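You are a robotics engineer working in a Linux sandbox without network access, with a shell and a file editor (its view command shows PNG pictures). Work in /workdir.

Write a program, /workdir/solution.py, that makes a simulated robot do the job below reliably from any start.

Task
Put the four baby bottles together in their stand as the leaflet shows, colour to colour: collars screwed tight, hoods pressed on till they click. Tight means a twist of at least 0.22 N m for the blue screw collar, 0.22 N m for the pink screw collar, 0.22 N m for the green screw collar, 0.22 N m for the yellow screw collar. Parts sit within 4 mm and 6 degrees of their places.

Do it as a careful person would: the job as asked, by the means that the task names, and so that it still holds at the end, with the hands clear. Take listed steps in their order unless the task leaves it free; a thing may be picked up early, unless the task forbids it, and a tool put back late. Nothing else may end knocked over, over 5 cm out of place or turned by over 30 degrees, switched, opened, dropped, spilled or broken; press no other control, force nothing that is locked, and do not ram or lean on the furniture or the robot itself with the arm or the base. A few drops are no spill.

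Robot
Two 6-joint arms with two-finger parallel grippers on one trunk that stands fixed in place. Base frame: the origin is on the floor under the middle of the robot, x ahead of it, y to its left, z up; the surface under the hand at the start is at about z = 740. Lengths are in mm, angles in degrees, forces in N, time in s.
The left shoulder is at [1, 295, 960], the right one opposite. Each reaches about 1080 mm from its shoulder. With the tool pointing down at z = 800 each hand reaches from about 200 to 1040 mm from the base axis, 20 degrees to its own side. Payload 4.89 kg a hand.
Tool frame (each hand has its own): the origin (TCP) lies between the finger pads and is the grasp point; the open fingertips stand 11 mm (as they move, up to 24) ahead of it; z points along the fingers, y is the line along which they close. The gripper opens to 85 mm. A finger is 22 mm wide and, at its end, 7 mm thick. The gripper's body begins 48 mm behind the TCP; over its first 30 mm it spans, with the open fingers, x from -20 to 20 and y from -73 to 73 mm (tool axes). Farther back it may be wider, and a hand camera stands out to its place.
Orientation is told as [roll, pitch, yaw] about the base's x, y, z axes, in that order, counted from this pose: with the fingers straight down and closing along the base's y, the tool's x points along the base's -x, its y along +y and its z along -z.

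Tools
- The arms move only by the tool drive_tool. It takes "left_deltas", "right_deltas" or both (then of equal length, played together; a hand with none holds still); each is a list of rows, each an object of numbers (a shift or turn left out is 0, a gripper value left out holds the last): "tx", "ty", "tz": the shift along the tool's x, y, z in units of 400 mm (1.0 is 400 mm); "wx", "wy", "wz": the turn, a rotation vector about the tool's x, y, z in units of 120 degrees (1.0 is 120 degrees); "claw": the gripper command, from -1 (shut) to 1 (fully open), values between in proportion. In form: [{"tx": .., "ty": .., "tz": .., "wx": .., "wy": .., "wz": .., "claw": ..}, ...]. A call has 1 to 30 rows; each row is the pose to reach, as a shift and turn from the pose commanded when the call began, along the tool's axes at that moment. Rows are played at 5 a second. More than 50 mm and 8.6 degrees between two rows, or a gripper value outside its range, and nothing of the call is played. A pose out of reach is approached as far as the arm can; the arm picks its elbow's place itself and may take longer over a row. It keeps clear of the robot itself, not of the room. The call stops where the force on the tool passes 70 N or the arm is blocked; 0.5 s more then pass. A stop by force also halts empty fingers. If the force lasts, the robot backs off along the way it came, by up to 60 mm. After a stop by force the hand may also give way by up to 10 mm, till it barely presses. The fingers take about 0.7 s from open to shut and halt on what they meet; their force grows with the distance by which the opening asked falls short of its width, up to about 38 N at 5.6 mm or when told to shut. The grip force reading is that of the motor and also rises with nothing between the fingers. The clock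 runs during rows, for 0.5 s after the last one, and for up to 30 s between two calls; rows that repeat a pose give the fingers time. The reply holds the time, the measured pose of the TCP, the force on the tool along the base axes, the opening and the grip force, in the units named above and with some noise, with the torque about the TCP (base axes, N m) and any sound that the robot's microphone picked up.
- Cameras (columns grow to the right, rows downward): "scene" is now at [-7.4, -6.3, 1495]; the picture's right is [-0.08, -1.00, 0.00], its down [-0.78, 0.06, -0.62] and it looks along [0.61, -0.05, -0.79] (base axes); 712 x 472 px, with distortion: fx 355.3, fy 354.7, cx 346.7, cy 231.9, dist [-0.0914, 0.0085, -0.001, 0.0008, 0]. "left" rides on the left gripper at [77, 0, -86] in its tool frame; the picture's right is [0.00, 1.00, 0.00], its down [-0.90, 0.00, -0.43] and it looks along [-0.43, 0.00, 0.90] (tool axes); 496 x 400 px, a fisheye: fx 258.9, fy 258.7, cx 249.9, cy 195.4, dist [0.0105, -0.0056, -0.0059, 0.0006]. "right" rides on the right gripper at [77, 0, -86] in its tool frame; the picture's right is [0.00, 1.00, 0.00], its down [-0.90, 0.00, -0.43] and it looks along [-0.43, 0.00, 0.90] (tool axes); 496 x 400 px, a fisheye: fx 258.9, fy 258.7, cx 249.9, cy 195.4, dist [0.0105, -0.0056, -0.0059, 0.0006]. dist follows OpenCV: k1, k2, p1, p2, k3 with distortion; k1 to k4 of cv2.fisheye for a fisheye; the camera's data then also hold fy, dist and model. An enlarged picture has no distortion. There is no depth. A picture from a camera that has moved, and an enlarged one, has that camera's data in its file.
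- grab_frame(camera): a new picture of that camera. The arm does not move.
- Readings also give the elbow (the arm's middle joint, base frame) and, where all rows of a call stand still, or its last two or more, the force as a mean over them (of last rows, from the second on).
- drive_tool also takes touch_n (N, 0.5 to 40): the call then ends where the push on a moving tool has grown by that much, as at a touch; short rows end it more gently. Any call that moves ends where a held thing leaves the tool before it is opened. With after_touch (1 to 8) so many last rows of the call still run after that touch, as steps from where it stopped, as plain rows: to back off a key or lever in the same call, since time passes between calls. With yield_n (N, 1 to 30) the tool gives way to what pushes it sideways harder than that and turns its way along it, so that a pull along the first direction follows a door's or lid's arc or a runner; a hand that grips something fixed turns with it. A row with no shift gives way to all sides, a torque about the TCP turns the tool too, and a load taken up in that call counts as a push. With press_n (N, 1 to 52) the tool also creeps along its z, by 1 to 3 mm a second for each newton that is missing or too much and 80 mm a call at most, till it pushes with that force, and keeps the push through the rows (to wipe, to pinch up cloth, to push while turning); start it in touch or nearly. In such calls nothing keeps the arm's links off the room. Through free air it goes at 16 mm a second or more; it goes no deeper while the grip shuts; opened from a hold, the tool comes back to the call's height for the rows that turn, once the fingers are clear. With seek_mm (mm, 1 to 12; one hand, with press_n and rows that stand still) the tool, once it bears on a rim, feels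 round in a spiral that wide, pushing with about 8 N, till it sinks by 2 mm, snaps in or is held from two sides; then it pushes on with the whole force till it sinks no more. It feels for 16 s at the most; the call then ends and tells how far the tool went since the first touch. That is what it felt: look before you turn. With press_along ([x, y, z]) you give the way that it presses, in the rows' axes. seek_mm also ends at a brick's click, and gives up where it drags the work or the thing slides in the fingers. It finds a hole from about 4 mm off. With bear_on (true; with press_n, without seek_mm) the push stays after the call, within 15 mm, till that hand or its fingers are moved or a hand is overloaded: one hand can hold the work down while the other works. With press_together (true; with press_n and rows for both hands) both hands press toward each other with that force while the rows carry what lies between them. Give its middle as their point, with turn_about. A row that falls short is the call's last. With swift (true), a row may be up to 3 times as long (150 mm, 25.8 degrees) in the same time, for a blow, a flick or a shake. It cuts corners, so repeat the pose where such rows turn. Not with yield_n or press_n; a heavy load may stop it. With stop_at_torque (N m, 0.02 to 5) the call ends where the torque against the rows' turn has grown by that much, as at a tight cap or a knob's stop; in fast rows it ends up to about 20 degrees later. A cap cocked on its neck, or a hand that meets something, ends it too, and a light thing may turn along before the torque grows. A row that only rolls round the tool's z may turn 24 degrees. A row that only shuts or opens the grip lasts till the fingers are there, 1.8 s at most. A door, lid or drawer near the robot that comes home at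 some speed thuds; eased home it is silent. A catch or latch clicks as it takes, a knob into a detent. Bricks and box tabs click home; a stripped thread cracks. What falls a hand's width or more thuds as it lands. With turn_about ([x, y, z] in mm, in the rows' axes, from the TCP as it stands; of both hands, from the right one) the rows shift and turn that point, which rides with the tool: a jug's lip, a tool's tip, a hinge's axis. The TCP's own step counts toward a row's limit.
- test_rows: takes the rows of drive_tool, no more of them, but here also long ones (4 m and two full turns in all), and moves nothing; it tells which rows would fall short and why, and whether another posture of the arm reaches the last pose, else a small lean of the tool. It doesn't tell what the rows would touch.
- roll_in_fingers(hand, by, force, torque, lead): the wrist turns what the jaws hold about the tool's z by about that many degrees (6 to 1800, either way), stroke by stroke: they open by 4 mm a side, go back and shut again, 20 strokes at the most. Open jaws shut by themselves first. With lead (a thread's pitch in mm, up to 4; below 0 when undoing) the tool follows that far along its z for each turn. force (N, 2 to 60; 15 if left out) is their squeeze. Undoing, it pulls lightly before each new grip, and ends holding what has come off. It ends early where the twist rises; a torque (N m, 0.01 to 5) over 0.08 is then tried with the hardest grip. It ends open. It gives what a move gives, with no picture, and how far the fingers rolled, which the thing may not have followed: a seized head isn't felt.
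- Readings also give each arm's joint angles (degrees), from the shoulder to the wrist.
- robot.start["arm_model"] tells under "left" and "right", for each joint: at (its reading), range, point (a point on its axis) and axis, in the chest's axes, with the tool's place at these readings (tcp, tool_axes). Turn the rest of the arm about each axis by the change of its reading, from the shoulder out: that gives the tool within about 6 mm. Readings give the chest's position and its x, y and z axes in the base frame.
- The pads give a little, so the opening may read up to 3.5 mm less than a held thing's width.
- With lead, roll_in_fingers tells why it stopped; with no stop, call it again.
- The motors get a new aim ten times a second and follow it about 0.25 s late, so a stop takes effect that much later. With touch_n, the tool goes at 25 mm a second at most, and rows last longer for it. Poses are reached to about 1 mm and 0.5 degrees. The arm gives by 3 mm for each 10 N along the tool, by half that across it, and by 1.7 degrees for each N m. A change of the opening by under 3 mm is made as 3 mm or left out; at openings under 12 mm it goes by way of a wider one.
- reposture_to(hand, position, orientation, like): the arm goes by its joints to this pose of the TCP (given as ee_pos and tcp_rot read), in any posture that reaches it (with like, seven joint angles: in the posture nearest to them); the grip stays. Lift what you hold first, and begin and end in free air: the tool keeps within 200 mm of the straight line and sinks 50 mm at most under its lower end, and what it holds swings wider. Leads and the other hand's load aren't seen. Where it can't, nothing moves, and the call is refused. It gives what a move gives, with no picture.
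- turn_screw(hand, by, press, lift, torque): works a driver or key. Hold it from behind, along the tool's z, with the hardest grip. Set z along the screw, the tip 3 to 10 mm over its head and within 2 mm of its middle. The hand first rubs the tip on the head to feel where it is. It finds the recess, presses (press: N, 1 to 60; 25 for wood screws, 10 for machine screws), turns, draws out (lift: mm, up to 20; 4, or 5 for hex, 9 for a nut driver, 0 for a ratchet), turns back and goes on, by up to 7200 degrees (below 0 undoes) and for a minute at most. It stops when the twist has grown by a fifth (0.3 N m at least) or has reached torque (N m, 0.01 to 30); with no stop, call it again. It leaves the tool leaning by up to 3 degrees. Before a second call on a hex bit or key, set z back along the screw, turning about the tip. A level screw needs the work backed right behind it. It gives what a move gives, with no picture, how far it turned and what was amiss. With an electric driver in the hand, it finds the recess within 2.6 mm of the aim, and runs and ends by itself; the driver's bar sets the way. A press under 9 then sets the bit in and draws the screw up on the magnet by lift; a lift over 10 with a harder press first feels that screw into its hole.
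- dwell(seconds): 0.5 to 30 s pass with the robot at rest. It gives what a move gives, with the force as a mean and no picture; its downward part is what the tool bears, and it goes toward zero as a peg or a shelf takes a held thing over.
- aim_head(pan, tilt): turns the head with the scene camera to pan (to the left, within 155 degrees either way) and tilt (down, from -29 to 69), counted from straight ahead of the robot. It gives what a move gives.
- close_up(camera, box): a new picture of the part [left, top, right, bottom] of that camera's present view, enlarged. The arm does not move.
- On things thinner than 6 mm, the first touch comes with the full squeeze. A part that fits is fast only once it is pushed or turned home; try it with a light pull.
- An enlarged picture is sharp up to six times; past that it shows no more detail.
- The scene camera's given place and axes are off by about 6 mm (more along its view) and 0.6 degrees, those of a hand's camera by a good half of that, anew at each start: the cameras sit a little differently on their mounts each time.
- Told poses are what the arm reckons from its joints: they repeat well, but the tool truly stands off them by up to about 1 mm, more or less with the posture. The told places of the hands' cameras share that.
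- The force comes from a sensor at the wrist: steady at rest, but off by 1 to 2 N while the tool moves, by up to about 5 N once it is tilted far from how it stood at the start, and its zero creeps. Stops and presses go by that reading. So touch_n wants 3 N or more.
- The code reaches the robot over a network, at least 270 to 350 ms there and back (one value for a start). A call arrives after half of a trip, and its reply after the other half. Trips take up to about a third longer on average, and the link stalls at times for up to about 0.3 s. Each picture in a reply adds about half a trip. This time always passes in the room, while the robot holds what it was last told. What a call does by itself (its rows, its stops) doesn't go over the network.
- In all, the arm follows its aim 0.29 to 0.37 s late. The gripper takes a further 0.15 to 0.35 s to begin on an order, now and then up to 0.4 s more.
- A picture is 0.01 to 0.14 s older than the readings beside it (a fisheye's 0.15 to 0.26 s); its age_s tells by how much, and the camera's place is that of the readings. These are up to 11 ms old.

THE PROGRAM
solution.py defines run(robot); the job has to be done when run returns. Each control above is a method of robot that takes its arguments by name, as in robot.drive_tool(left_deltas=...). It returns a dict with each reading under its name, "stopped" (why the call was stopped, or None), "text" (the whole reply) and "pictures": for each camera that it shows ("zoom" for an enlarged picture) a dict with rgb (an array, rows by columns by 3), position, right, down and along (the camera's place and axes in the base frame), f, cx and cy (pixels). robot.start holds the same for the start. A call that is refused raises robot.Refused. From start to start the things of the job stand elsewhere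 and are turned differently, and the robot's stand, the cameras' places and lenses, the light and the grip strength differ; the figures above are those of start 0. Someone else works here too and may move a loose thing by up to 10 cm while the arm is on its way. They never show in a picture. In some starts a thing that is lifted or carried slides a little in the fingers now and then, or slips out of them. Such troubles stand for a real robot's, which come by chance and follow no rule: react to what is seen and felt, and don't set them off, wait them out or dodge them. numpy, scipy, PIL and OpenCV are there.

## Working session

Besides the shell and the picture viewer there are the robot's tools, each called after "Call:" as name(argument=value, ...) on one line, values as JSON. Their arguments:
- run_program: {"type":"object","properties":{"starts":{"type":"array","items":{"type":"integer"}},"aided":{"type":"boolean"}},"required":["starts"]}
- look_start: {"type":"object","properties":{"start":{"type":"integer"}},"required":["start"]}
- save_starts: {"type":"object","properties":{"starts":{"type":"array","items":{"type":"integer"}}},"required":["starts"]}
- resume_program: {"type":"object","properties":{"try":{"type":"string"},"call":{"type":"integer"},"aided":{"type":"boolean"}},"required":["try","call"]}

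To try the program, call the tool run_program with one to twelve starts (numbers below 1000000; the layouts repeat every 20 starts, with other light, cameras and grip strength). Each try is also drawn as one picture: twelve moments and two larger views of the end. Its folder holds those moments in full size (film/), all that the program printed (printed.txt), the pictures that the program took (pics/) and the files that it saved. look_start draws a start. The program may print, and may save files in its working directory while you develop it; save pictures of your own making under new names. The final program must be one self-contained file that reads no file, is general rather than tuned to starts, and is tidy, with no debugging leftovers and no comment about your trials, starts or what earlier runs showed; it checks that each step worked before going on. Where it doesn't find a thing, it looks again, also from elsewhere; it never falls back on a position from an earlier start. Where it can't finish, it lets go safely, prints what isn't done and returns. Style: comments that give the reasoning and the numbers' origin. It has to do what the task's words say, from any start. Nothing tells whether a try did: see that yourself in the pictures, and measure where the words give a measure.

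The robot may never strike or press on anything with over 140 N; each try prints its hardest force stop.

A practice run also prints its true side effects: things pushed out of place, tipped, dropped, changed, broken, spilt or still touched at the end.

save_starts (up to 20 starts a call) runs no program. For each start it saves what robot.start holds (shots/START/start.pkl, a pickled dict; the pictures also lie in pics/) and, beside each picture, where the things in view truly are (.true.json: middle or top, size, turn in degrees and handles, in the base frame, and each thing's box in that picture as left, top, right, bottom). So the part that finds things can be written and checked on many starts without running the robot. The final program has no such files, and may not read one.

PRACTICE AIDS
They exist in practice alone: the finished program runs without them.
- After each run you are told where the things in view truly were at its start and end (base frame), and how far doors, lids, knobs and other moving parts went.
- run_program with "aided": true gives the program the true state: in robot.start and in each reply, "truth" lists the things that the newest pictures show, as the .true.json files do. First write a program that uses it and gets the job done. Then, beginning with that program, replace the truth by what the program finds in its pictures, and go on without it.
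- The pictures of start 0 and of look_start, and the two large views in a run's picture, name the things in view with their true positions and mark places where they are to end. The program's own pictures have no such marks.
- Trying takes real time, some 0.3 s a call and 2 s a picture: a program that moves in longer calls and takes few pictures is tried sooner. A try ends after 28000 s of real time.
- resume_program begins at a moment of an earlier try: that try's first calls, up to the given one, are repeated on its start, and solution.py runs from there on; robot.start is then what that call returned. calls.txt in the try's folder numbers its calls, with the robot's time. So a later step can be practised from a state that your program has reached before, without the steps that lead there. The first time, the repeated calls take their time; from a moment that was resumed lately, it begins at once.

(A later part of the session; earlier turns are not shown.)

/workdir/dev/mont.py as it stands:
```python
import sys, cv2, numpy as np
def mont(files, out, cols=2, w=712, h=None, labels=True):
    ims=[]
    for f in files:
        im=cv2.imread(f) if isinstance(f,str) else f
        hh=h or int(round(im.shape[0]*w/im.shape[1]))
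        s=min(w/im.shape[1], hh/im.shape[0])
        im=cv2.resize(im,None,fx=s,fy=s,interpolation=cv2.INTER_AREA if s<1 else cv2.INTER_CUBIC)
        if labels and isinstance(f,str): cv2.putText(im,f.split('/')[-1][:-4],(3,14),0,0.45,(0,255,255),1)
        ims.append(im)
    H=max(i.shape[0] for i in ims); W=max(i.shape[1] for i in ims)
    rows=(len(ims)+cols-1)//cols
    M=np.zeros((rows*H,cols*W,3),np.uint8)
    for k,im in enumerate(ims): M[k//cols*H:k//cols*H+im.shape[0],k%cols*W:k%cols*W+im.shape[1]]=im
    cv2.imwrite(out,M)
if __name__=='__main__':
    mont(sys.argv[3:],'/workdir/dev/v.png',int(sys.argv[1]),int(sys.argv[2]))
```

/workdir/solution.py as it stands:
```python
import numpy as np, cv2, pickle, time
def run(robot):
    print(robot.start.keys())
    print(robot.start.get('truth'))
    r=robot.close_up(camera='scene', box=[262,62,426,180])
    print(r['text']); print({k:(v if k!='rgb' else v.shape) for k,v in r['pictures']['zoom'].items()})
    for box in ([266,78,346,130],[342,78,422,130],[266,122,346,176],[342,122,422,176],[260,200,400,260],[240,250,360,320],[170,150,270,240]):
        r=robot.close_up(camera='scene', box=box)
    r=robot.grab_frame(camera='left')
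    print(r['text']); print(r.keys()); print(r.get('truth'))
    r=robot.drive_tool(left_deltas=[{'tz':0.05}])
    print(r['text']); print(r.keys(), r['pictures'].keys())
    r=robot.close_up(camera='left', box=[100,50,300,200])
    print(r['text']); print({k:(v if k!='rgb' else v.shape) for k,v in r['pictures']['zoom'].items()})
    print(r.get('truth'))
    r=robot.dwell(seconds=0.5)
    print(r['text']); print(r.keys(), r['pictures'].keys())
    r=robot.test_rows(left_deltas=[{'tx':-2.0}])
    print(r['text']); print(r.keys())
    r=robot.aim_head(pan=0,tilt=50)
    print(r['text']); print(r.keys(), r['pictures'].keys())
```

View /workdir/dev/v.png

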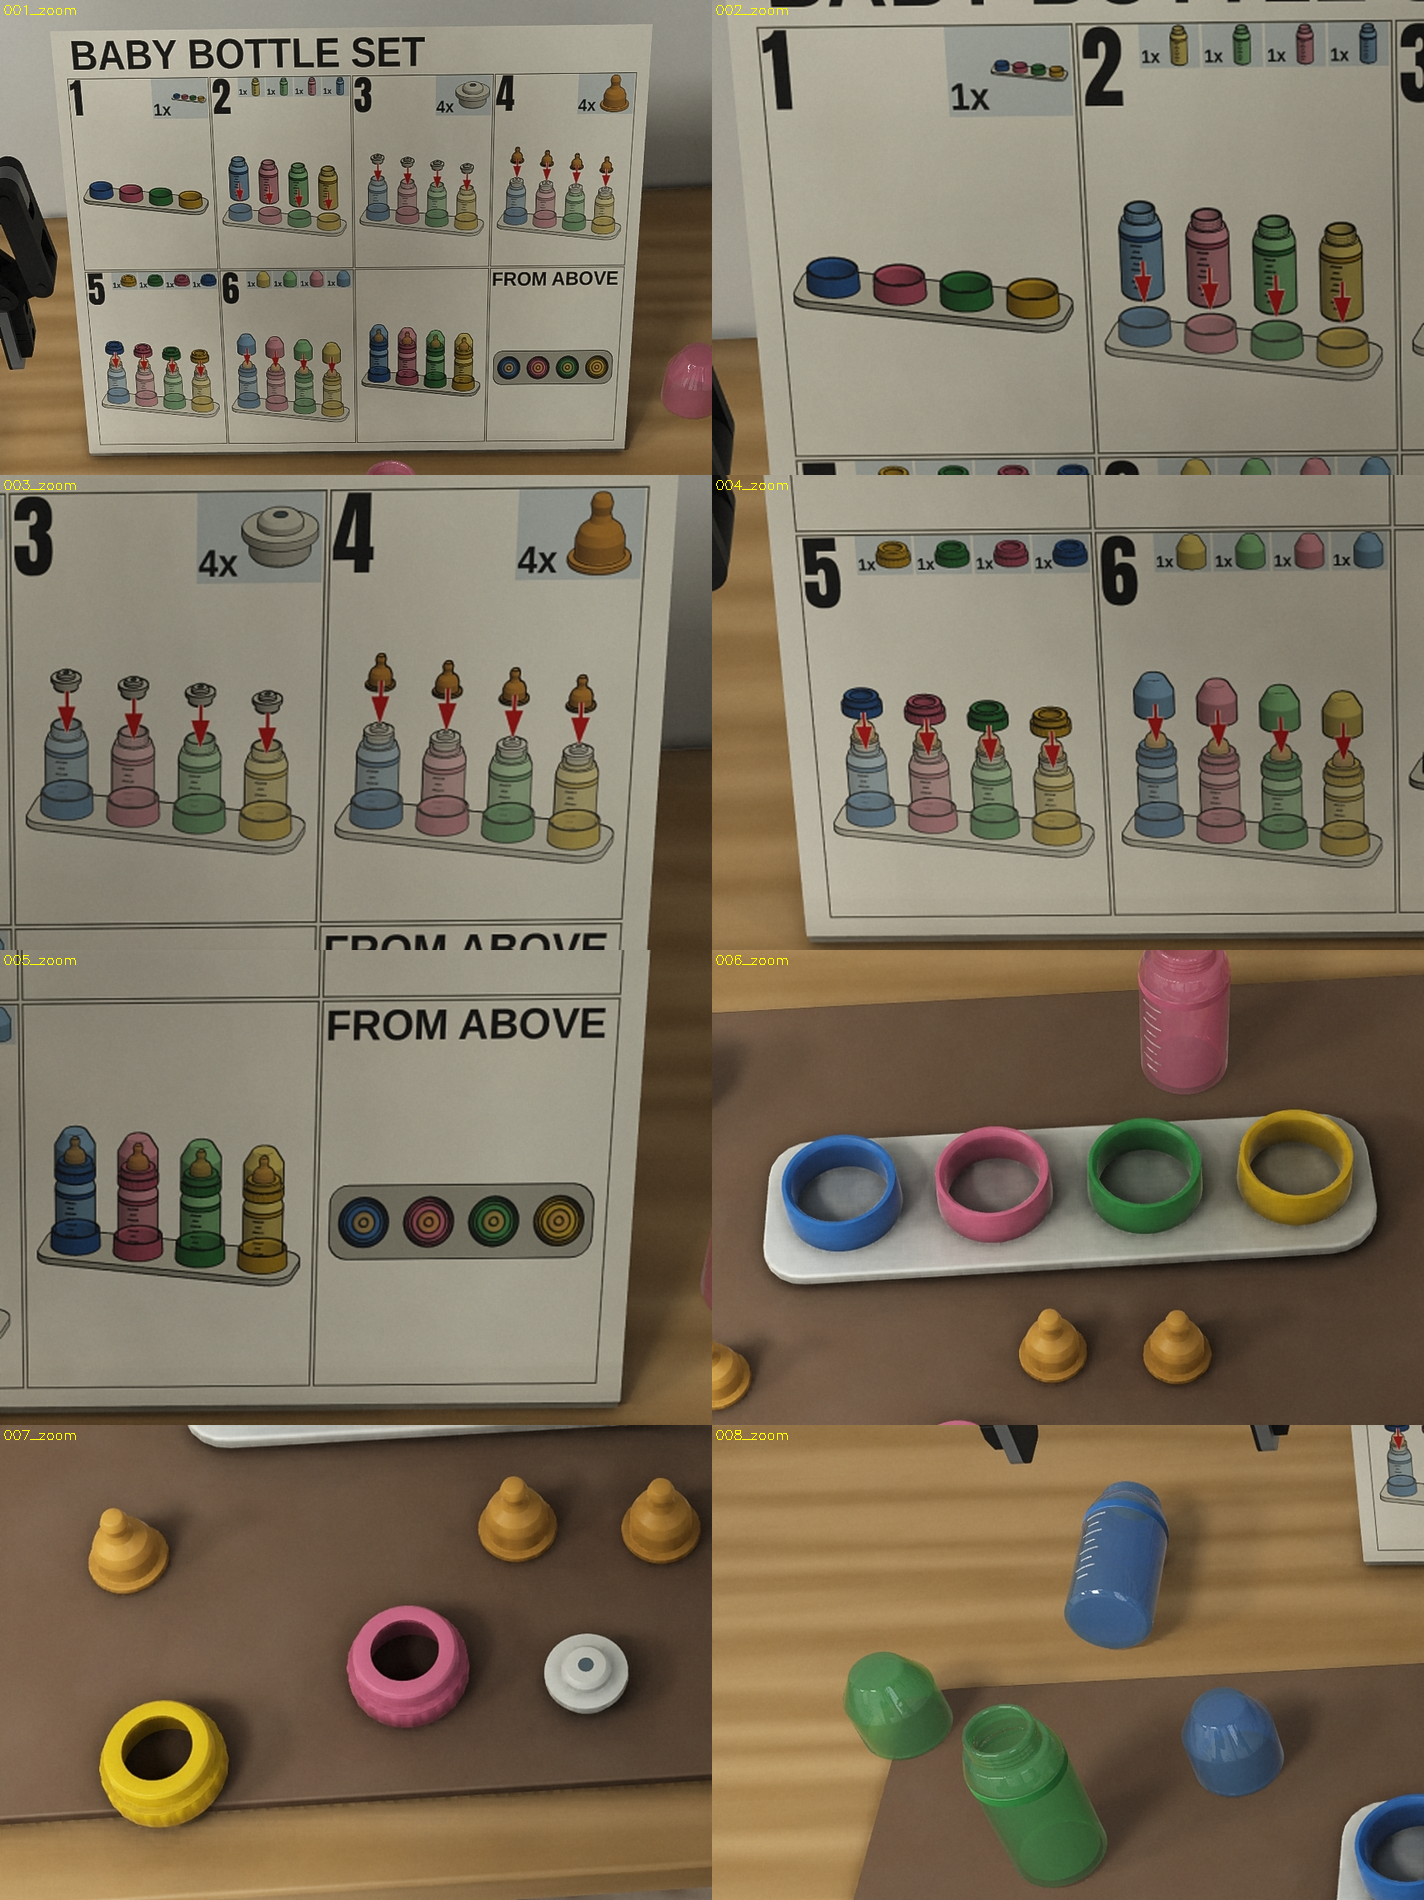

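```bash
cd /workdir
cat > dev/xlib.py <<'E'
import numpy as np, cv2, pickle, time
from scipy.spatial.transform import Rotation as Rot
np.set_printoptions(precision=2,suppress=True,linewidth=160)
DOWN=np.diag([-1.,1,-1])
def rv(v): return Rot.from_rotvec(np.radians(v)).as_matrix()
def ori(r,p,y): return Rot.from_euler('xyz',[r,p,y],degrees=True).as_matrix()@DOWN
def unit(v): v=np.asarray(v,float); return v/np.linalg.norm(v)
def frame(z,x):
    z=unit(z); x=unit(np.asarray(x,float)-z*np.dot(x,z)); return np.column_stack([x,np.cross(z,x),z])
class X:
    def __init__(s,robot):
        s.r=robot; s.last=robot.start; s.pics=[]; s.truth=robot.start.get('truth')
    def keep(s,r):
        if 'left_ee_pos' in r: s.last=r
        if r.get('truth'): s.truth=r['truth']
        return r
    def pose(s,h): return np.array(s.last[h+'_ee_pos']), ori(*s.last[h+'_tcp_rot'])
    def show(s,h,tag=''):
        r=s.last
        extra=[l for l in r['text'].split('\n') if not l.startswith(('left_','right_','chest','head','t:')) and 'joints allow' not in l]
        print(tag,h,'t',r['t'],r[h+'_ee_pos'],r[h+'_tcp_rot'],'F',r[h+'_contact_force'],'T',r[h+'_wrist_torque'],'gap',r[h+'_finger_gap'],'gf',r[h+'_grip_force'],'|',r['stopped'],extra)
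    def rows(s,h,p,R,step=45,ang=8):
        p0,R0=s.pose(h); d=R0.T@(np.asarray(p,float)-p0); w=np.degrees(Rot.from_matrix(R0.T@R).as_rotvec())
        n=int(max(1,np.ceil(np.linalg.norm(d)/step),np.ceil(np.linalg.norm(w)/ang)))
        return [dict(zip(('tx','ty','tz','wx','wy','wz'),map(float,np.r_[d*k/n/400,w*k/n/120]))) for k in range(1,n+1)]
    def go(s,h,p,R=None,step=45,ang=8,gap=None,**kw):
        if R is None: R=s.pose(h)[1]
        for _ in range(5):
            rows=s.rows(h,p,R,step,ang)
            if gap is not None: rows[0]['claw']=gap/42.5-1
            r=s.keep(s.r.drive_tool(**{h+'_deltas':rows[:30]},**kw))
            if r['stopped'] and 'touch_n' not in kw: s.show(h,'STOP')
            if len(rows)<=30 or r['stopped']: break
        return r
    def rel(s,h,d,**kw):
        p,R=s.pose(h); return s.go(h,p+np.asarray(d,float),R,**kw)
    def grip(s,h,gap):
        return s.keep(s.r.drive_tool(**{h+'_deltas':[{'claw':gap/42.5-1}]*2}))
    def cam(s,h):
        if h=='scene': return s.r.start.get('pictures',{}).get('scene') or s.scene
        p,R=s.pose(h)
        return dict(position=p+R@[77,0,-86],right=R@[0,1,0],down=R@[-0.903,0,-0.43],along=R@[-0.43,0,0.903],f=258.9,cx=249.9,cy=195.4,model='fisheye')
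    def px(s,c,P):
        d=np.asarray(P,float)-c['position']; v=np.array([d@c['right'],d@c['down'],d@c['along']])
        if c.get('model')=='fisheye':
            r=np.hypot(v[0],v[1]); u=v[:2]/r*np.arctan2(r,v[2])
        else:
            u=v[:2]/v[2]; r2=u@u; u=u*(1+c['dist'][0]*r2+c['dist'][1]*r2*r2)
        return u*c['f']+[c['cx'],c['cy']], np.linalg.norm(d)
    def zoom(s,h,P,rad,tag=''):
        c=s.cam(h); u,d=s.px(c,P); k=max(c['f']*rad/d,20)
        W,H=(712,472) if h=='scene' else (496,400)
        box=[int(max(0,u[0]-k)),int(max(0,u[1]-k)),int(min(W,u[0]+k)),int(min(H,u[1]+k))]
        try: r=s.keep(s.r.close_up(camera=h,box=box))
        except s.r.Refused as e: print('refused',e,box); return
        p=r['pictures']['zoom']; p['tag']=tag; p['cam']=h; p['box']=box; p['state']={k:v for k,v in s.last.items() if k not in('pictures','truth','text','arm_model')}; p['truth']=r.get('truth'); s.pics.append(p); return p
    def grab(s,h,tag=''):
        r=s.keep(s.r.grab_frame(camera=h)); p=r['pictures'][h]; p['tag']=tag; p['cam']=h; p['state']={k:v for k,v in s.last.items() if k not in('pictures','truth','text','arm_model')}; p['truth']=r.get('truth'); s.pics.append(p)
        if h=='scene': s.scene=p
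        return p
    def near(s,name,P):
        c=[t for t in s.truth if name in t['name']]
        t=min(c,key=lambda t:np.linalg.norm(np.array(t['centre'][:2])-P[:2])); return t
    def save(s): pickle.dump(s.pics,open('pics.pkl','wb'))
E
cat > dev/x1.py <<'E'
def run(robot):
    x=X(robot); L,Rt='left','right'
    # right camera looks level along +y at P
    P=np.array([480.,60,1000])
    along=np.array([0,1.,0]); dn=np.array([0,0,-1.])
    tz=0.903*along-0.43*dn   # fingers lean up
    tz=unit([0,0.903,-0.43]); Rr=frame(tz,[0,0,1])
    x.go(Rt,[480,-300,1000],ori(0,0,0))
    x.go(Rt,[480,-300,1000],ori(0,0,-90)); x.go(Rt,[480,-300,1000],Rr); x.show(Rt)
    def inspect(tag,h,rad):
        x.go(L,x.pose(L)[0]*[1,1,0]+[0,0,950]); x.zoom(L,x.pose(L)[0]+[0,0,-15],45,tag+'_own')
        x.go(L,P,ori(0,0,90)); x.show(L,tag)
        c=P+[0,0,-h]
        Rc=frame(unit([0,1,-1]),[0,0,1])
        x.go(Rt,c+[0,-260,0]-Rc@[77,0,-86],Rc); x.show(Rt)
        x.zoom(Rt,c,rad,tag+'_side')
        x.go(L,P,rv([-50,0,0])@ori(0,0,90)); x.zoom(Rt,P+rv([-50,0,0])@[0,0,-h],rad,tag+'_under')
        x.go(L,P,ori(0,0,90)); x.go(L,P,ori(0,0,0)); x.zoom(Rt,c,rad+20,tag+'_side2')
    for name,pos,z,gap,h,rad in [('air vent',[432,349],772,50,15,35),('teat',[444,187],772,50,10,35),('pink screw',[382,68],770,65,12,40),('blue bottle hood',[623,229],774,65,8,45),('green baby',[568,316],830,65,30,70)]:
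        t=x.near(name,np.array(pos)); c=np.array(t['centre'])
        x.go(L,[c[0],c[1],900],ori(0,0,0),gap=gap)
        x.go(L,[c[0],c[1],z+70]); x.zoom(L,c,40 if z<800 else 70,name+'_hover')
        x.go(L,[c[0],c[1],z],step=15); x.show(L,'down')
        x.grip(L,0); x.show(L,'grip'); x.zoom(L,c,45,name+'_gripped')
        inspect(name,h,rad)
        x.go(L,[c[0],c[1],950]); x.go(L,[c[0],c[1],z+10]); x.go(L,[c[0],c[1],z-5],touch_n=4); x.show(L,'touch')
        x.grip(L,gap); x.rel(L,[0,0,950-z])
    x.save()
E
cat > dev/mk.sh <<'E'
#!/bin/sh
cat /workdir/dev/xlib.py /workdir/dev/$1.py > /workdir/solution.py
E
chmod +x dev/mk.sh; dev/mk.sh x1
```

```text
(no output)
```

Call:
run_program(starts=[13], aided=true)

```text
start 13: the program ran to its end; ended at 175 s after 108 calls; force stops 0; side effects: none; picture: runs/003_start13/film.png
truly, at the start (base frame, mm): bottle stand middle [540.0, 10.0, 763.0], turned -90.0 degrees; blue baby bottle middle [767.0, 309.0, 764.0], turned -90.0 degrees; air vent middle [432.0, 349.0, 756.0], turned 151.0 degrees; teat middle [336.0, -101.0, 765.0], turned 130.0 degrees; pink baby bottle middle [631.0, -56.0, 797.0], turned -141.0 degrees; air vent middle [372.0, -4.0, 756.0], turned -3.0 degrees; teat middle [448.0, 22.0, 765.0], turned 88.0 degrees; green baby bottle middle [568.0, 316.0, 797.0], turned 83.0 degrees; air vent middle [377.0, -167.0, 756.0], turned 107.0 degrees; teat middle [443.0, -39.0, 765.0], turned -38.0 degrees; yellow baby bottle middle [554.0, -319.0, 797.0], turned 39.0 degrees; air vent middle [414.0, -304.0, 756.0], turned 115.0 degrees; teat middle [444.0, 187.0, 765.0], turned 23.0 degrees; blue screw collar middle [369.0, -390.0, 757.0], turned 1.0 degrees; blue bottle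 hood middle [623.0, 229.0, 770.0], turned 145.0 degrees; pink screw collar middle [382.0, 68.0, 757.0], turned -149.0 degrees
truly, at the end (base frame, mm): bottle stand middle [540.0, 10.0, 763.0], turned -90.0 degrees; blue baby bottle middle [767.0, 309.0, 764.0], turned -90.0 degrees; air vent middle [431.0, 349.0, 756.0], turned 151.0 degrees; teat middle [336.0, -101.0, 765.0], turned 130.0 degrees; pink baby bottle middle [631.0, -56.0, 797.0], turned -141.0 degrees; air vent middle [372.0, -4.0, 756.0], turned -3.0 degrees; teat middle [448.0, 22.0, 765.0], turned 88.0 degrees; green baby bottle middle [568.0, 317.0, 797.0], turned 83.0 degrees; air vent middle [377.0, -167.0, 756.0], turned 107.0 degrees; teat middle [443.0, -39.0, 765.0], turned -38.0 degrees; yellow baby bottle middle [554.0, -319.0, 797.0], turned 39.0 degrees; air vent middle [414.0, -304.0, 756.0], turned 115.0 degrees; teat middle [443.0, 184.0, 765.0], turned 24.0 degrees; blue screw collar middle [369.0, -390.0, 757.0], turned 1.0 degrees; blue bottle hood middle [622.0, 229.0, 770.0], turned 146.0 degrees; pink screw collar middle [382.0, 68.0, 757.0], turned -148.0 degrees
n the row's line, as far along as the tool got"]
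down left t 114.2 [623.0, 229.4, 773.7] [-0.1, 0.3, 0.0] F [-0.4, -0.1, 0.3] T [0.01, -0.06, 0.02] gap 65.1 gf 0.0 | None ['stops so far: 1']
grip left t 116.8 [623.0, 229.4, 774.1] [-0.1, 0.2, 0.0] F [0.0, -0.5, 0.3] T [0.05, -0.04, 0.01] gap 42.5 gf 40.8 | None ['stops so far: 1']
blue bottle hood left t 122.8 [479.9, 60.3, 998.9] [0.3, -0.2, 89.6] F [-0.2, 0.1, -0.4] T [-0.01, -0.06, -0.01] gap 42.5 gf 41.0 | None ['stops so far: 1']
 right t 124.0 [479.9, -193.9, 876.9] [0.1, 45.1, -89.9] F [-0.3, -0.4, 0.0] T [0.07, -0.03, -0.03] gap 85.1 gf 0.0 | None ['stops so far: 1']
refused -77 is not a number from 0 to 400 [205, 0, 295, -77]
refused -79 is not a number from 0 to 400 [205, 0, 296, -79]
refused -57 is not a number from 0 to 400 [185, 0, 315, -57]
touch left t 138.5 [622.9, 229.4, 774.5] [-0.2, 0.0, 0.2] F [-0.1, -0.5, 2.0] T [0.05, -0.01, 0.01] gap 42.5 gf 41.3 | stopped in row 1 (left hand): the force on the tool changed by as much as was asked; the commanded pose now lies on the row's line, as far along as the tool got ['stops so far: 1', "stopped in row 1 (left hand): the force on the tool changed by as much as was asked; the commanded pose now lies on the row's line, as far along as the tool got"]
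down left t 147.4 [568.4, 316.1, 829.6] [0.0, 0.4, -0.3] F [-0.1, -0.4, 0.2] T [0.05, -0.04, 0.0] gap 65.5 gf 0.1 | None ['stops so far: 1']
grip left t 150.1 [568.3, 316.0, 829.8] [0.0, 0.3, -0.4] F [-0.1, 0.1, 0.4] T [0.0, -0.04, 0.0] gap 47.7 gf 41.6 | None ['stops so far: 1']
green baby left t 156.0 [480.1, 59.3, 999.8] [-0.2, -0.2, 90.2] F [0.1, 0.4, -0.6] T [-0.06, 0.01, 0.01] gap 47.7 gf 41.8 | None ['stops so far: 1']
 right t 157.1 [479.6, -193.6, 854.6] [0.0, 45.1, -89.8] F [-0.1, -0.3, 0.7] T [-0.02, -0.01, 0.02] gap 85.1 gf 0.1 | None ['stops so far: 1']
refused -53 is not a number from 0 to 400 [181, 0, 321, -53]
refused -58 is not a number from 0 to 400 [175, 0, 327, -58]
refused -33 is not a number from 0 to 400 [161, 0, 340, -33]
touch left t 171.8 [568.1, 316.6, 829.8] [0.0, 0.3, -0.1] F [-0.2, 0.2, 1.2] T [-0.04, -0.09, 0.01] gap 47.7 gf 41.4 | stopped in row 1 (left hand): the force on the tool changed by as much as was asked; the commanded pose now lies on the row's line, as far along as the tool got ['stops so far: 1', "stopped in row 1 (left hand): the force on the tool changed by as much as was asked; the commanded pose now lies on the row's line, as far along as the tool got"]
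```

```bash
cd /workdir; ls runs; cat runs/*3_start13/printed.txt | tail -40 | cut -c1-260
```

```text
002_start13
003_start13
down left t 13.1 [432.2, 349.1, 771.9] [0.0, 0.0, 0.1] F [-0.1, -0.2, 0.7] T [0.02, -0.02, 0.01] gap 50.3 gf 0.0 | None ['the right forearm leant on something, up to 15 N', 'stops so far: 1']
grip left t 15.9 [432.2, 348.7, 772.0] [-0.1, 0.0, 0.1] F [-0.2, 0.2, 1.5] T [0.04, -0.05, 0.01] gap 33.3 gf 41.4 | None ['the right forearm leant on something, up to 14 N', 'stops so far: 1']
air vent left t 21.9 [479.1, 59.8, 999.3] [-0.3, 0.0, 89.8] F [-0.1, 0.1, 0.1] T [-0.05, -0.02, 0.01] gap 33.3 gf 42.4 | None ['the right forearm leant on something, up to 14 N', 'stops so far: 1']
 right t 23.7 [478.9, -194.6, 869.6] [-0.1, 45.0, -89.9] F [-0.2, 0.0, 0.5] T [-0.02, -0.02, 0.0] gap 85.1 gf 0.1 | None ['the right forearm leant on something, up to 14 N', 'stops so far: 1']
refused -88 is not a number from 0 to 400 [217, 0, 286, -88]
refused -92 is not a number from 0 to 400 [215, 0, 288, -92]
refused -68 is not a number from 0 to 400 [196, 0, 305, -68]
touch left t 38.5 [431.3, 349.2, 772.1] [0.0, -0.1, 0.1] F [0.3, -0.5, 1.3] T [0.02, -0.02, 0.02] gap 33.3 gf 41.3 | stopped in row 1 (left hand): the force on the tool changed by as much as was asked; the commanded pose now lies on the row's line, as far alon
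down left t 47.4 [444.5, 186.3, 772.7] [0.3, 0.3, -0.4] F [0.1, -0.3, 0.0] T [0.03, -0.01, 0.01] gap 49.6 gf 0.1 | None ['stops so far: 1']
grip left t 50.1 [444.5, 186.9, 774.7] [0.2, 0.3, -0.1] F [-1.2, 1.2, 6.3] T [0.01, 0.03, 0.0] gap 21.5 gf 39.0 | None ['stops so far: 1']
teat left t 56.1 [480.0, 59.8, 1000.0] [0.1, 0.0, 89.8] F [0.1, 0.1, -0.1] T [-0.02, 0.0, 0.0] gap 21.5 gf 38.5 | None ['stops so far: 1']
 right t 57.3 [480.0, -193.6, 874.8] [0.1, 45.1, -89.8] F [0.1, 0.1, 0.3] T [-0.02, 0.01, 0.02] gap 85.1 gf 0.1 | None ['stops so far: 1']
refused -87 is not a number from 0 to 400 [215, 0, 285, -87]
refused -90 is not a number from 0 to 400 [214, 0, 286, -90]
refused -67 is not a number from 0 to 400 [196, 0, 305, -67]
touch left t 71.3 [444.2, 186.7, 774.7] [-0.2, 0.1, 0.1] F [0.5, -0.3, 1.4] T [0.02, -0.01, -0.01] gap 21.5 gf 38.7 | stopped in row 1 (left hand): the force on the tool changed by as much as was asked; the commanded pose now lies on the row's line, as far alo
down left t 80.7 [382.6, 67.6, 769.3] [0.0, 0.0, -0.2] F [-0.2, -0.2, 0.5] T [0.02, -0.04, 0.02] gap 65.5 gf 0.0 | None ['stops so far: 1']
grip left t 83.1 [382.5, 67.6, 769.3] [0.0, 0.0, -0.3] F [-0.1, 0.0, 0.6] T [0.0, -0.04, 0.01] gap 47.4 gf 41.9 | None ['stops so far: 1']
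pink screw left t 89.4 [480.5, 60.0, 999.7] [-0.1, 0.1, 89.8] F [-0.3, -0.3, -0.3] T [0.03, -0.07, 0.01] gap 47.4 gf 41.4 | None ['stops so far: 1']
 right t 90.5 [479.7, -193.9, 872.9] [0.1, 45.1, -89.9] F [-0.1, -0.3, 0.2] T [0.04, -0.02, 0.0] gap 85.1 gf 0.0 | None ['stops so far: 1']
refused -82 is not a number from 0 to 400 [210, 0, 290, -82]
refused -85 is not a number from 0 to 400 [209, 0, 291, -85]
refused -62 is not a number from 0 to 400 [191, 0, 310, -62]
touch left t 104.6 [382.1, 67.6, 769.2] [0.0, 0.0, 0.5] F [0.5, -0.5, 1.3] T [0.06, 0.06, 0.02] gap 47.4 gf 41.4 | stopped in row 1 (left hand): the force on the tool changed by as much as was asked; the commanded pose now lies on the row's line, as far along 
down left t 114.2 [623.0, 229.4, 773.7] [-0.1, 0.3, 0.0] F [-0.4, -0.1, 0.3] T [0.01, -0.06, 0.02] gap 65.1 gf 0.0 | None ['stops so far: 1']
grip left t 116.8 [623.0, 229.4, 774.1] [-0.1, 0.2, 0.0] F [0.0, -0.5, 0.3] T [0.05, -0.04, 0.01] gap 42.5 gf 40.8 | None ['stops so far: 1']
blue bottle hood left t 122.8 [479.9, 60.3, 998.9] [0.3, -0.2, 89.6] F [-0.2, 0.1, -0.4] T [-0.01, -0.06, -0.01] gap 42.5 gf 41.0 | None ['stops so far: 1']
 right t 124.0 [479.9, -193.9, 876.9] [0.1, 45.1, -89.9] F [-0.3, -0.4, 0.0] T [0.07, -0.03, -0.03] gap 85.1 gf 0.0 | None ['stops so far: 1']
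refused -77 is not a number from 0 to 400 [205, 0, 295, -77]
refused -79 is not a number from 0 to 400 [205, 0, 296, -79]
refused -57 is not a number from 0 to 400 [185, 0, 315, -57]
touch left t 138.5 [622.9, 229.4, 774.5] [-0.2, 0.0, 0.2] F [-0.1, -0.5, 2.0] T [0.05, -0.01, 0.01] gap 42.5 gf 41.3 | stopped in row 1 (left hand): the force on the tool changed by as much as was asked; the commanded pose now lies on the row's line, as far al
down left t 147.4 [568.4, 316.1, 829.6] [0.0, 0.4, -0.3] F [-0.1, -0.4, 0.2] T [0.05, -0.04, 0.0] gap 65.5 gf 0.1 | None ['stops so far: 1']
grip left t 150.1 [568.3, 316.0, 829.8] [0.0, 0.3, -0.4] F [-0.1, 0.1, 0.4] T [0.0, -0.04, 0.0] gap 47.7 gf 41.6 | None ['stops so far: 1']
green baby left t 156.0 [480.1, 59.3, 999.8] [-0.2, -0.2, 90.2] F [0.1, 0.4, -0.6] T [-0.06, 0.01, 0.01] gap 47.7 gf 41.8 | None ['stops so far: 1']
 right t 157.1 [479.6, -193.6, 854.6] [0.0, 45.1, -89.8] F [-0.1, -0.3, 0.7] T [-0.02, -0.01, 0.02] gap 85.1 gf 0.1 | None ['stops so far: 1']
refused -53 is not a number from 0 to 400 [181, 0, 321, -53]
refused -58 is not a number from 0 to 400 [175, 0, 327, -58]
refused -33 is not a number from 0 to 400 [161, 0, 340, -33]
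touch left t 171.8 [568.1, 316.6, 829.8] [0.0, 0.3, -0.1] F [-0.2, 0.2, 1.2] T [-0.04, -0.09, 0.01] gap 47.7 gf 41.4 | stopped in row 1 (left hand): the force on the tool changed by as much as was asked; the commanded pose now lies on the row's line, as far al
```

```bash
cd /workdir; head -8 runs/003_start13/printed.txt | cut -c1-400; ls runs/003_start13 runs/003_start13/pics | tr '\n' ' '; python3 dev/mont.py 5 380 runs/003_start13/pics/*zoom.png
```

```text
STOP right t 7.3 [478.9, -297.6, 1000.0] [0.2, 42.4, -89.8] F [-0.2, -0.6, 0.4] T [0.05, -0.02, 0.0] gap 85.1 gf 0.0 | stopped in row 8 (right hand): the arm was blocked (forearm on something outside); the commanded pose is now the measured one ['the right forearm leant on something, up to 45 N', 'stops so far: 1', 'stopped in row 8 (right hand): the arm was blocked (forearm on something outside);
 right t 7.3 [478.9, -297.6, 1000.0] [0.2, 42.4, -89.8] F [-0.2, -0.6, 0.4] T [0.05, -0.02, 0.0] gap 85.1 gf 0.0 | stopped in row 8 (right hand): the arm was blocked (forearm on something outside); the commanded pose is now the measured one ['the right forearm leant on something, up to 45 N', 'stops so far: 1', 'stopped in row 8 (right hand): the arm was blocked (forearm on something outside); the
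down left t 13.1 [432.2, 349.1, 771.9] [0.0, 0.0, 0.1] F [-0.1, -0.2, 0.7] T [0.02, -0.02, 0.01] gap 50.3 gf 0.0 | None ['the right forearm leant on something, up to 15 N', 'stops so far: 1']
grip left t 15.9 [432.2, 348.7, 772.0] [-0.1, 0.0, 0.1] F [-0.2, 0.2, 1.5] T [0.04, -0.05, 0.01] gap 33.3 gf 41.4 | None ['the right forearm leant on something, up to 14 N', 'stops so far: 1']
air vent left t 21.9 [479.1, 59.8, 999.3] [-0.3, 0.0, 89.8] F [-0.1, 0.1, 0.1] T [-0.05, -0.02, 0.01] gap 33.3 gf 42.4 | None ['the right forearm leant on something, up to 14 N', 'stops so far: 1']
 right t 23.7 [478.9, -194.6, 869.6] [-0.1, 45.0, -89.9] F [-0.2, 0.0, 0.5] T [-0.02, -0.02, 0.0] gap 85.1 gf 0.1 | None ['the right forearm leant on something, up to 14 N', 'stops so far: 1']
refused -88 is not a number from 0 to 400 [217, 0, 286, -88]
refused -92 is not a number from 0 to 400 [215, 0, 288, -92]
runs/003_start13: calls.txt film film.png pics pics.pkl printed.txt solution.py  runs/003_start13/pics: 000_left.json 000_left.png 000_right.json 000_right.png 000_scene.json 000_scene.png 007_zoom.json 007_zoom.png 011_zoom.json 011_zoom.png 013_zoom.json 013_zoom.png 031_zoom.json 031_zoom.png 035_zoom.json 035_zoom.png 038_zoom.json 038_zoom.png 056_zoom.json 056_zoom.png 059_zoom.json 059_zoom.png 062_zoom.json 062_zoom.png 079_zoom.json 079_zoom.png 083_zoom.json 083_zoom.png 085_zoom.json 085_zoom.png 101_zoom.json 101_zoom.png 105_zoom.json 105_zoom.png 107_zoom.json 107_zoom.png 
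```

View /workdir/runs/003_start13/film.png

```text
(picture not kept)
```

View /workdir/dev/v.png

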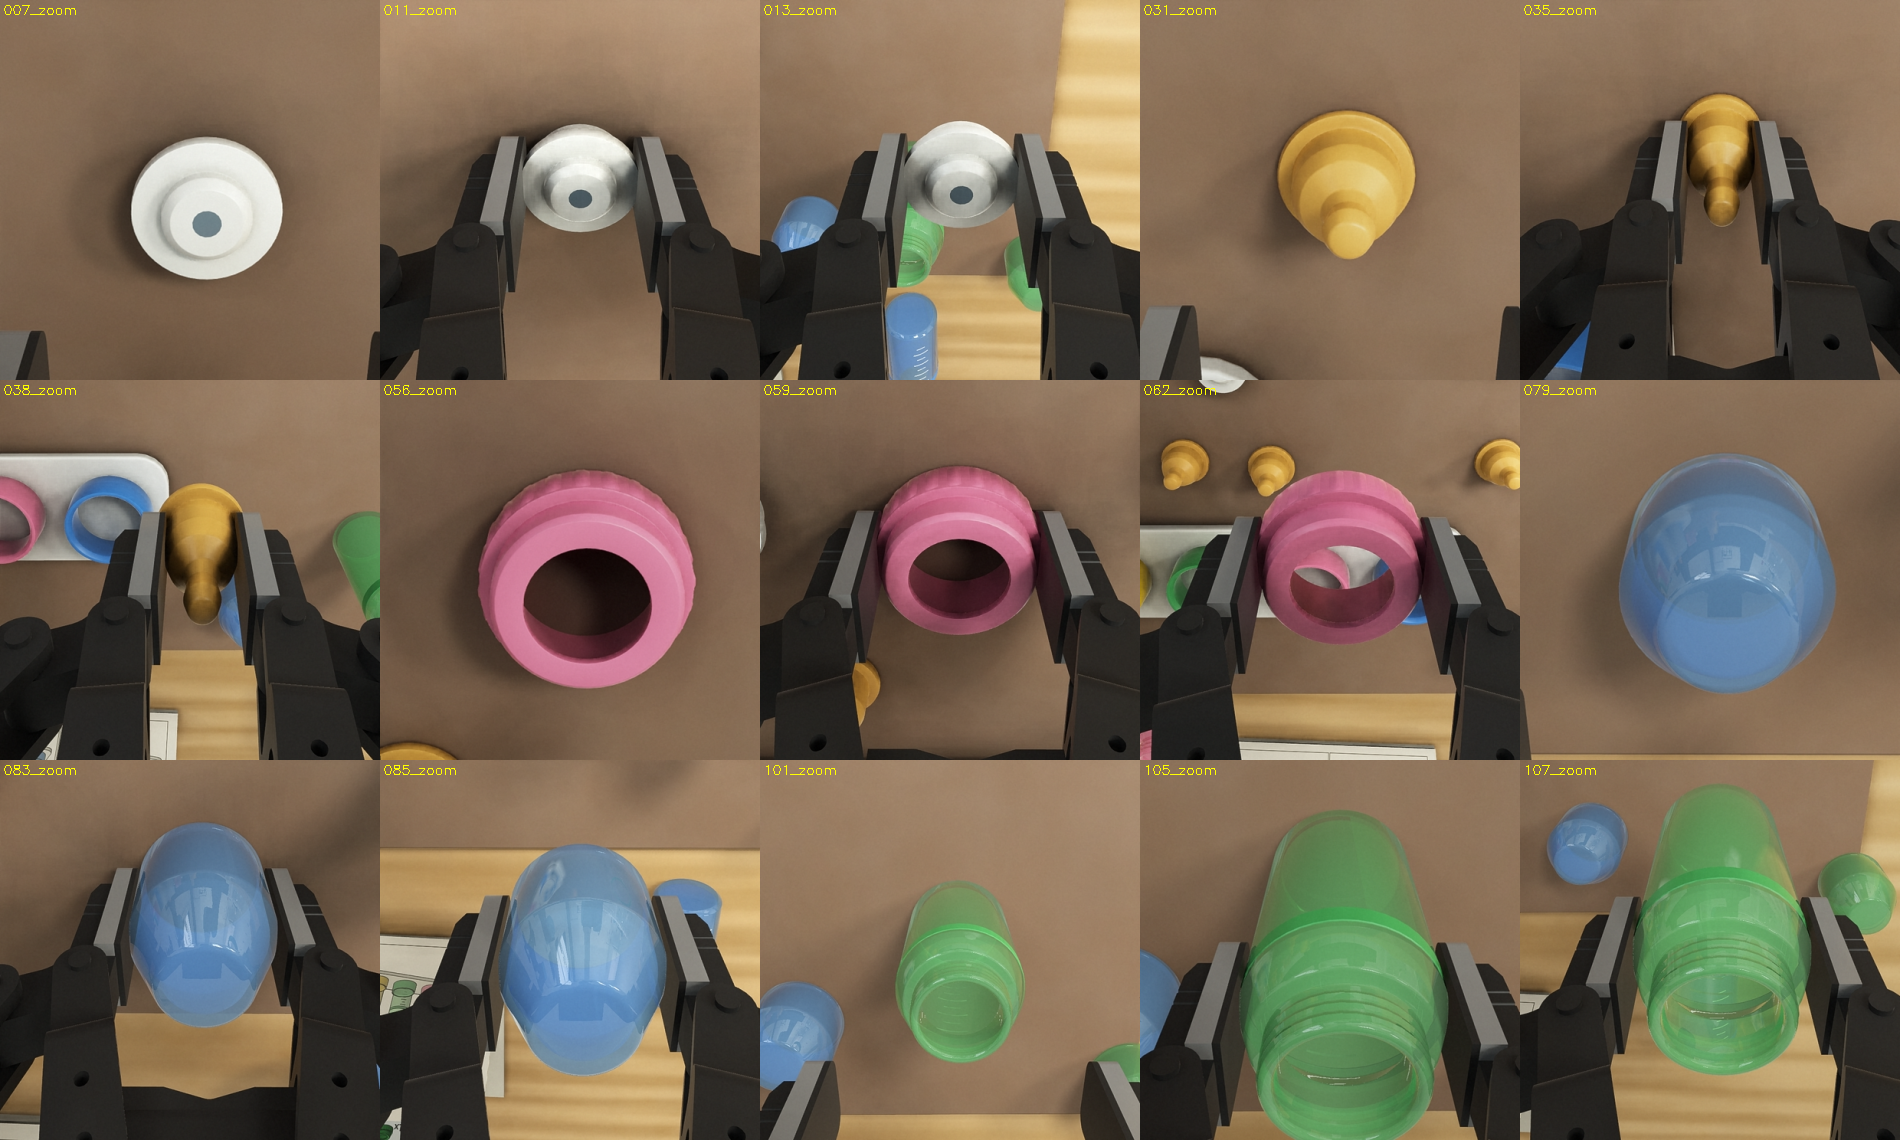

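```bash
cd /workdir
cat > dev/tr.py <<'E'
import json,sys
def truth(i):
    T={}
    for c in ['scene','left','right']:
        for t in json.load(open(f'/workdir/shots/{i}/pics/000_{c}.true.json'))['things']: T[(t['name'],tuple(t['centre']))]=t
    return [T[k] for k in sorted(T)]
if __name__=='__main__':
    for i in sys.argv[1:]:
        print(i,'; '.join(f"{t['name'].replace('baby ','').replace('screw ','')} {[int(v) for v in t['centre']]}"+(f" t{t['tilt']}" if t['tilt'] else '') for t in truth(i)))
E
python3 dev/tr.py 14 16
```

```text
14 air vent [538, 331, 756]; air vent [546, -114, 756]; air vent [611, -310, 756]; air vent [710, 396, 756]; blue bottle [833, 126, 797]; blue bottle hood [828, 386, 770]; blue collar [683, -251, 757]; bottle stand [740, 10, 763]; green bottle [828, -16, 797]; pink bottle [821, -388, 797]; pink collar [639, 252, 757]; teat [547, 238, 765]; teat [550, -6, 765]; teat [615, -395, 765]; teat [648, 54, 765]; yellow bottle [955, -230, 790]
16 air vent [324, -331, 754] t29; air vent [342, 267, 756]; air vent [372, -204, 756]; air vent [398, 192, 756]; blue bottle [639, 418, 797]; blue bottle hood [724, 394, 763]; blue collar [395, -370, 757]; bottle stand [540, 10, 763]; green bottle [645, -4, 797]; pink bottle [664, -153, 797]; pink collar [384, 380, 757]; teat [359, 91, 765]; teat [375, -42, 765]; teat [435, 277, 765]; teat [444, -137, 765]; yellow bottle [780, -254, 790]
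```

```bash
cd /workdir; python3 - <<'E'
s=open('dev/xlib.py').read()
s=s.replace("""if not l.startswith(('left_','right_','chest','head','t:')) and 'joints allow' not in l]""","""if not l.startswith(('left_','right_','chest','head','t:','stops so','stopped in')) and 'joints allow' not in l]""")
s=s.replace("""'|',r['stopped'],extra)""","""'|',(r['stopped'] or '')[:150].split('; the commanded')[0],extra)""")
s=s.replace("    def save(s): pickle.dump(s.pics,open('pics.pkl','wb'))","    def save(s): pickle.dump(s.pics,open('pics.pkl','wb')); print(' '*2000)")
open('dev/xlib.py','w').write(s)
E
cat > dev/x2.py <<'E'
def run(robot):
    x=X(robot); L,Rt='left','right'
    P=np.array([600.,-100,1000])
    Rc=frame(unit([1,0,-1]),[0,0,-1]); C=np.array([340.,-100,985])
    x.go(Rt,[450,-300,1000],Rc); x.go(Rt,C-Rc@[77,0,-86],Rc); x.show(Rt)
    def inspect(tag,h,rad):
        x.go(L,x.pose(L)[0]*[1,1,0]+[0,0,1000]); x.zoom(L,x.pose(L)[0]+[0,0,-15],45,tag+'_own')
        x.go(L,[600,200,1000]); x.go(L,P+[0,0,h-15],ori(0,0,0)); x.show(L,tag)
        c=P+[0,0,-15]
        x.zoom(Rt,c,rad,tag+'_side')
        x.go(L,P+[0,0,h+75]); x.zoom(Rt,c+[0,0,90],rad,tag+'_under')
        x.go(L,[600,200,1000])
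    for name,pos,z,gap,g2,h,rad in [('air vent',[432,349],780,50,0,24,30),('teat',[444,187],775,50,24,10,30),('pink screw',[382,68],772,65,0,15,35),('blue bottle hood',[623,229],783,65,46,13,40),('green baby',[568,316],835,65,0,38,62)]:
        t=x.near(name,np.array(pos)); c=np.array(t['centre'])
        x.go(L,[c[0],c[1],1000],ori(0,0,0),gap=gap)
        x.go(L,[c[0],c[1],z+70])
        x.go(L,[c[0],c[1],z],step=15); x.show(L,'down')
        x.grip(L,g2); x.show(L,'grip')
        inspect(name,h,rad)
        x.go(L,[c[0],c[1],1000]); x.go(L,[c[0],c[1],z+10]); x.go(L,[c[0],c[1],z-5],touch_n=4); x.show(L,'touch')
        x.grip(L,gap); x.rel(L,[0,0,950-z])
    x.save()
E
dev/mk.sh x2
```

```text
(no output)
```

Call:
run_program(starts=[13])

```text
start 13: the program crashed; ended at 4 s after 2 calls; force stops 0; side effects: none; picture: runs/004_start13/film.png
truly, at the start (base frame, mm): bottle stand middle [540.0, 10.0, 763.0], turned -90.0 degrees; blue baby bottle middle [767.0, 309.0, 764.0], turned -90.0 degrees; air vent middle [432.0, 349.0, 756.0], turned 151.0 degrees; teat middle [336.0, -101.0, 765.0], turned 130.0 degrees; pink baby bottle middle [631.0, -56.0, 797.0], turned -141.0 degrees; air vent middle [372.0, -4.0, 756.0], turned -3.0 degrees; teat middle [448.0, 22.0, 765.0], turned 88.0 degrees; green baby bottle middle [568.0, 316.0, 797.0], turned 83.0 degrees; air vent middle [377.0, -167.0, 756.0], turned 107.0 degrees; teat middle [443.0, -39.0, 765.0], turned -38.0 degrees; yellow baby bottle middle [554.0, -319.0, 797.0], turned 39.0 degrees; air vent middle [414.0, -304.0, 756.0], turned 115.0 degrees; teat middle [444.0, 187.0, 765.0], turned 23.0 degrees; blue screw collar middle [369.0, -390.0, 757.0], turned 1.0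 degrees; blue bottle hood middle [623.0, 229.0, 770.0], turned 145.0 degrees; pink screw collar middle [382.0, 68.0, 757.0], turned -149.0 degrees
truly, at the end (base frame, mm): bottle stand middle [540.0, 10.0, 763.0], turned -90.0 degrees; blue baby bottle middle [767.0, 309.0, 764.0], turned -90.0 degrees; air vent middle [432.0, 349.0, 756.0], turned 151.0 degrees; teat middle [336.0, -101.0, 765.0], turned 130.0 degrees; pink baby bottle middle [631.0, -56.0, 797.0], turned -141.0 degrees; air vent middle [372.0, -4.0, 756.0], turned -3.0 degrees; teat middle [448.0, 22.0, 765.0], turned 88.0 degrees; green baby bottle middle [568.0, 316.0, 797.0], turned 83.0 degrees; air vent middle [377.0, -167.0, 756.0], turned 107.0 degrees; teat middle [443.0, -39.0, 765.0], turned -38.0 degrees; yellow baby bottle middle [554.0, -319.0, 797.0], turned 39.0 degrees; air vent middle [414.0, -304.0, 756.0], turned 115.0 degrees; teat middle [444.0, 187.0, 765.0], turned 23.0 degrees; blue screw collar middle [369.0, -390.0, 757.0], turned 1.0 degrees; blue bottle hood middle [623.0, 229.0, 770.0], turned 145.0 degrees; pink screw collar middle [382.0, 68.0, 757.0], turned -149.0 degrees
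 right t 4.0 [455.4, -99.5, 978.7] [-0.3, -44.8, 0.1] F [0.0, 1.1, -0.5] T [-0.13, -0.06, -0.07] gap 85.1 gf 0.1 |  []
Traceback (most recent call last):
  File "solution.py", line 78, in run
    t=x.near(name,np.array(pos)); c=np.array(t['centre'])
  File "solution.py", line 62, in near
    c=[t for t in s.truth if name in t['name']]
                  ^^^^^^^
TypeError: 'NoneType' object is not iterable
```

```bash
cd /workdir; d=$(ls -d runs/* | tail -1); echo $d; cut -c1-200 $d/printed.txt; python3 - <<E
import pickle,sys; sys.path.insert(0,'dev')
from mont import mont
P=pickle.load(open('$d/pics.pkl','rb'))
mont([p['rgb'][...,::-1] for p in P if 'side' in p['tag']]+[p['rgb'][...,::-1] for p in P if 'under' in p['tag']],'dev/v.png',5,390,390)
E
```

```text
runs/004_start13
 right t 4.0 [455.4, -99.5, 978.7] [-0.3, -44.8, 0.1] F [0.0, 1.1, -0.5] T [-0.13, -0.06, -0.07] gap 85.1 gf 0.1 |  []
Traceback (most recent call last):
  File "solution.py", line 78, in run
    t=x.near(name,np.array(pos)); c=np.array(t['centre'])
  File "solution.py", line 62, in near
    c=[t for t in s.truth if name in t['name']]
                  ^^^^^^^
TypeError: 'NoneType' object is not iterableTraceback (most recent call last):
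  File "<stdin>", line 3, in <module>
FileNotFoundError: [Errno 2] No such file or directory: 'runs/004_start13/pics.pkl'
```

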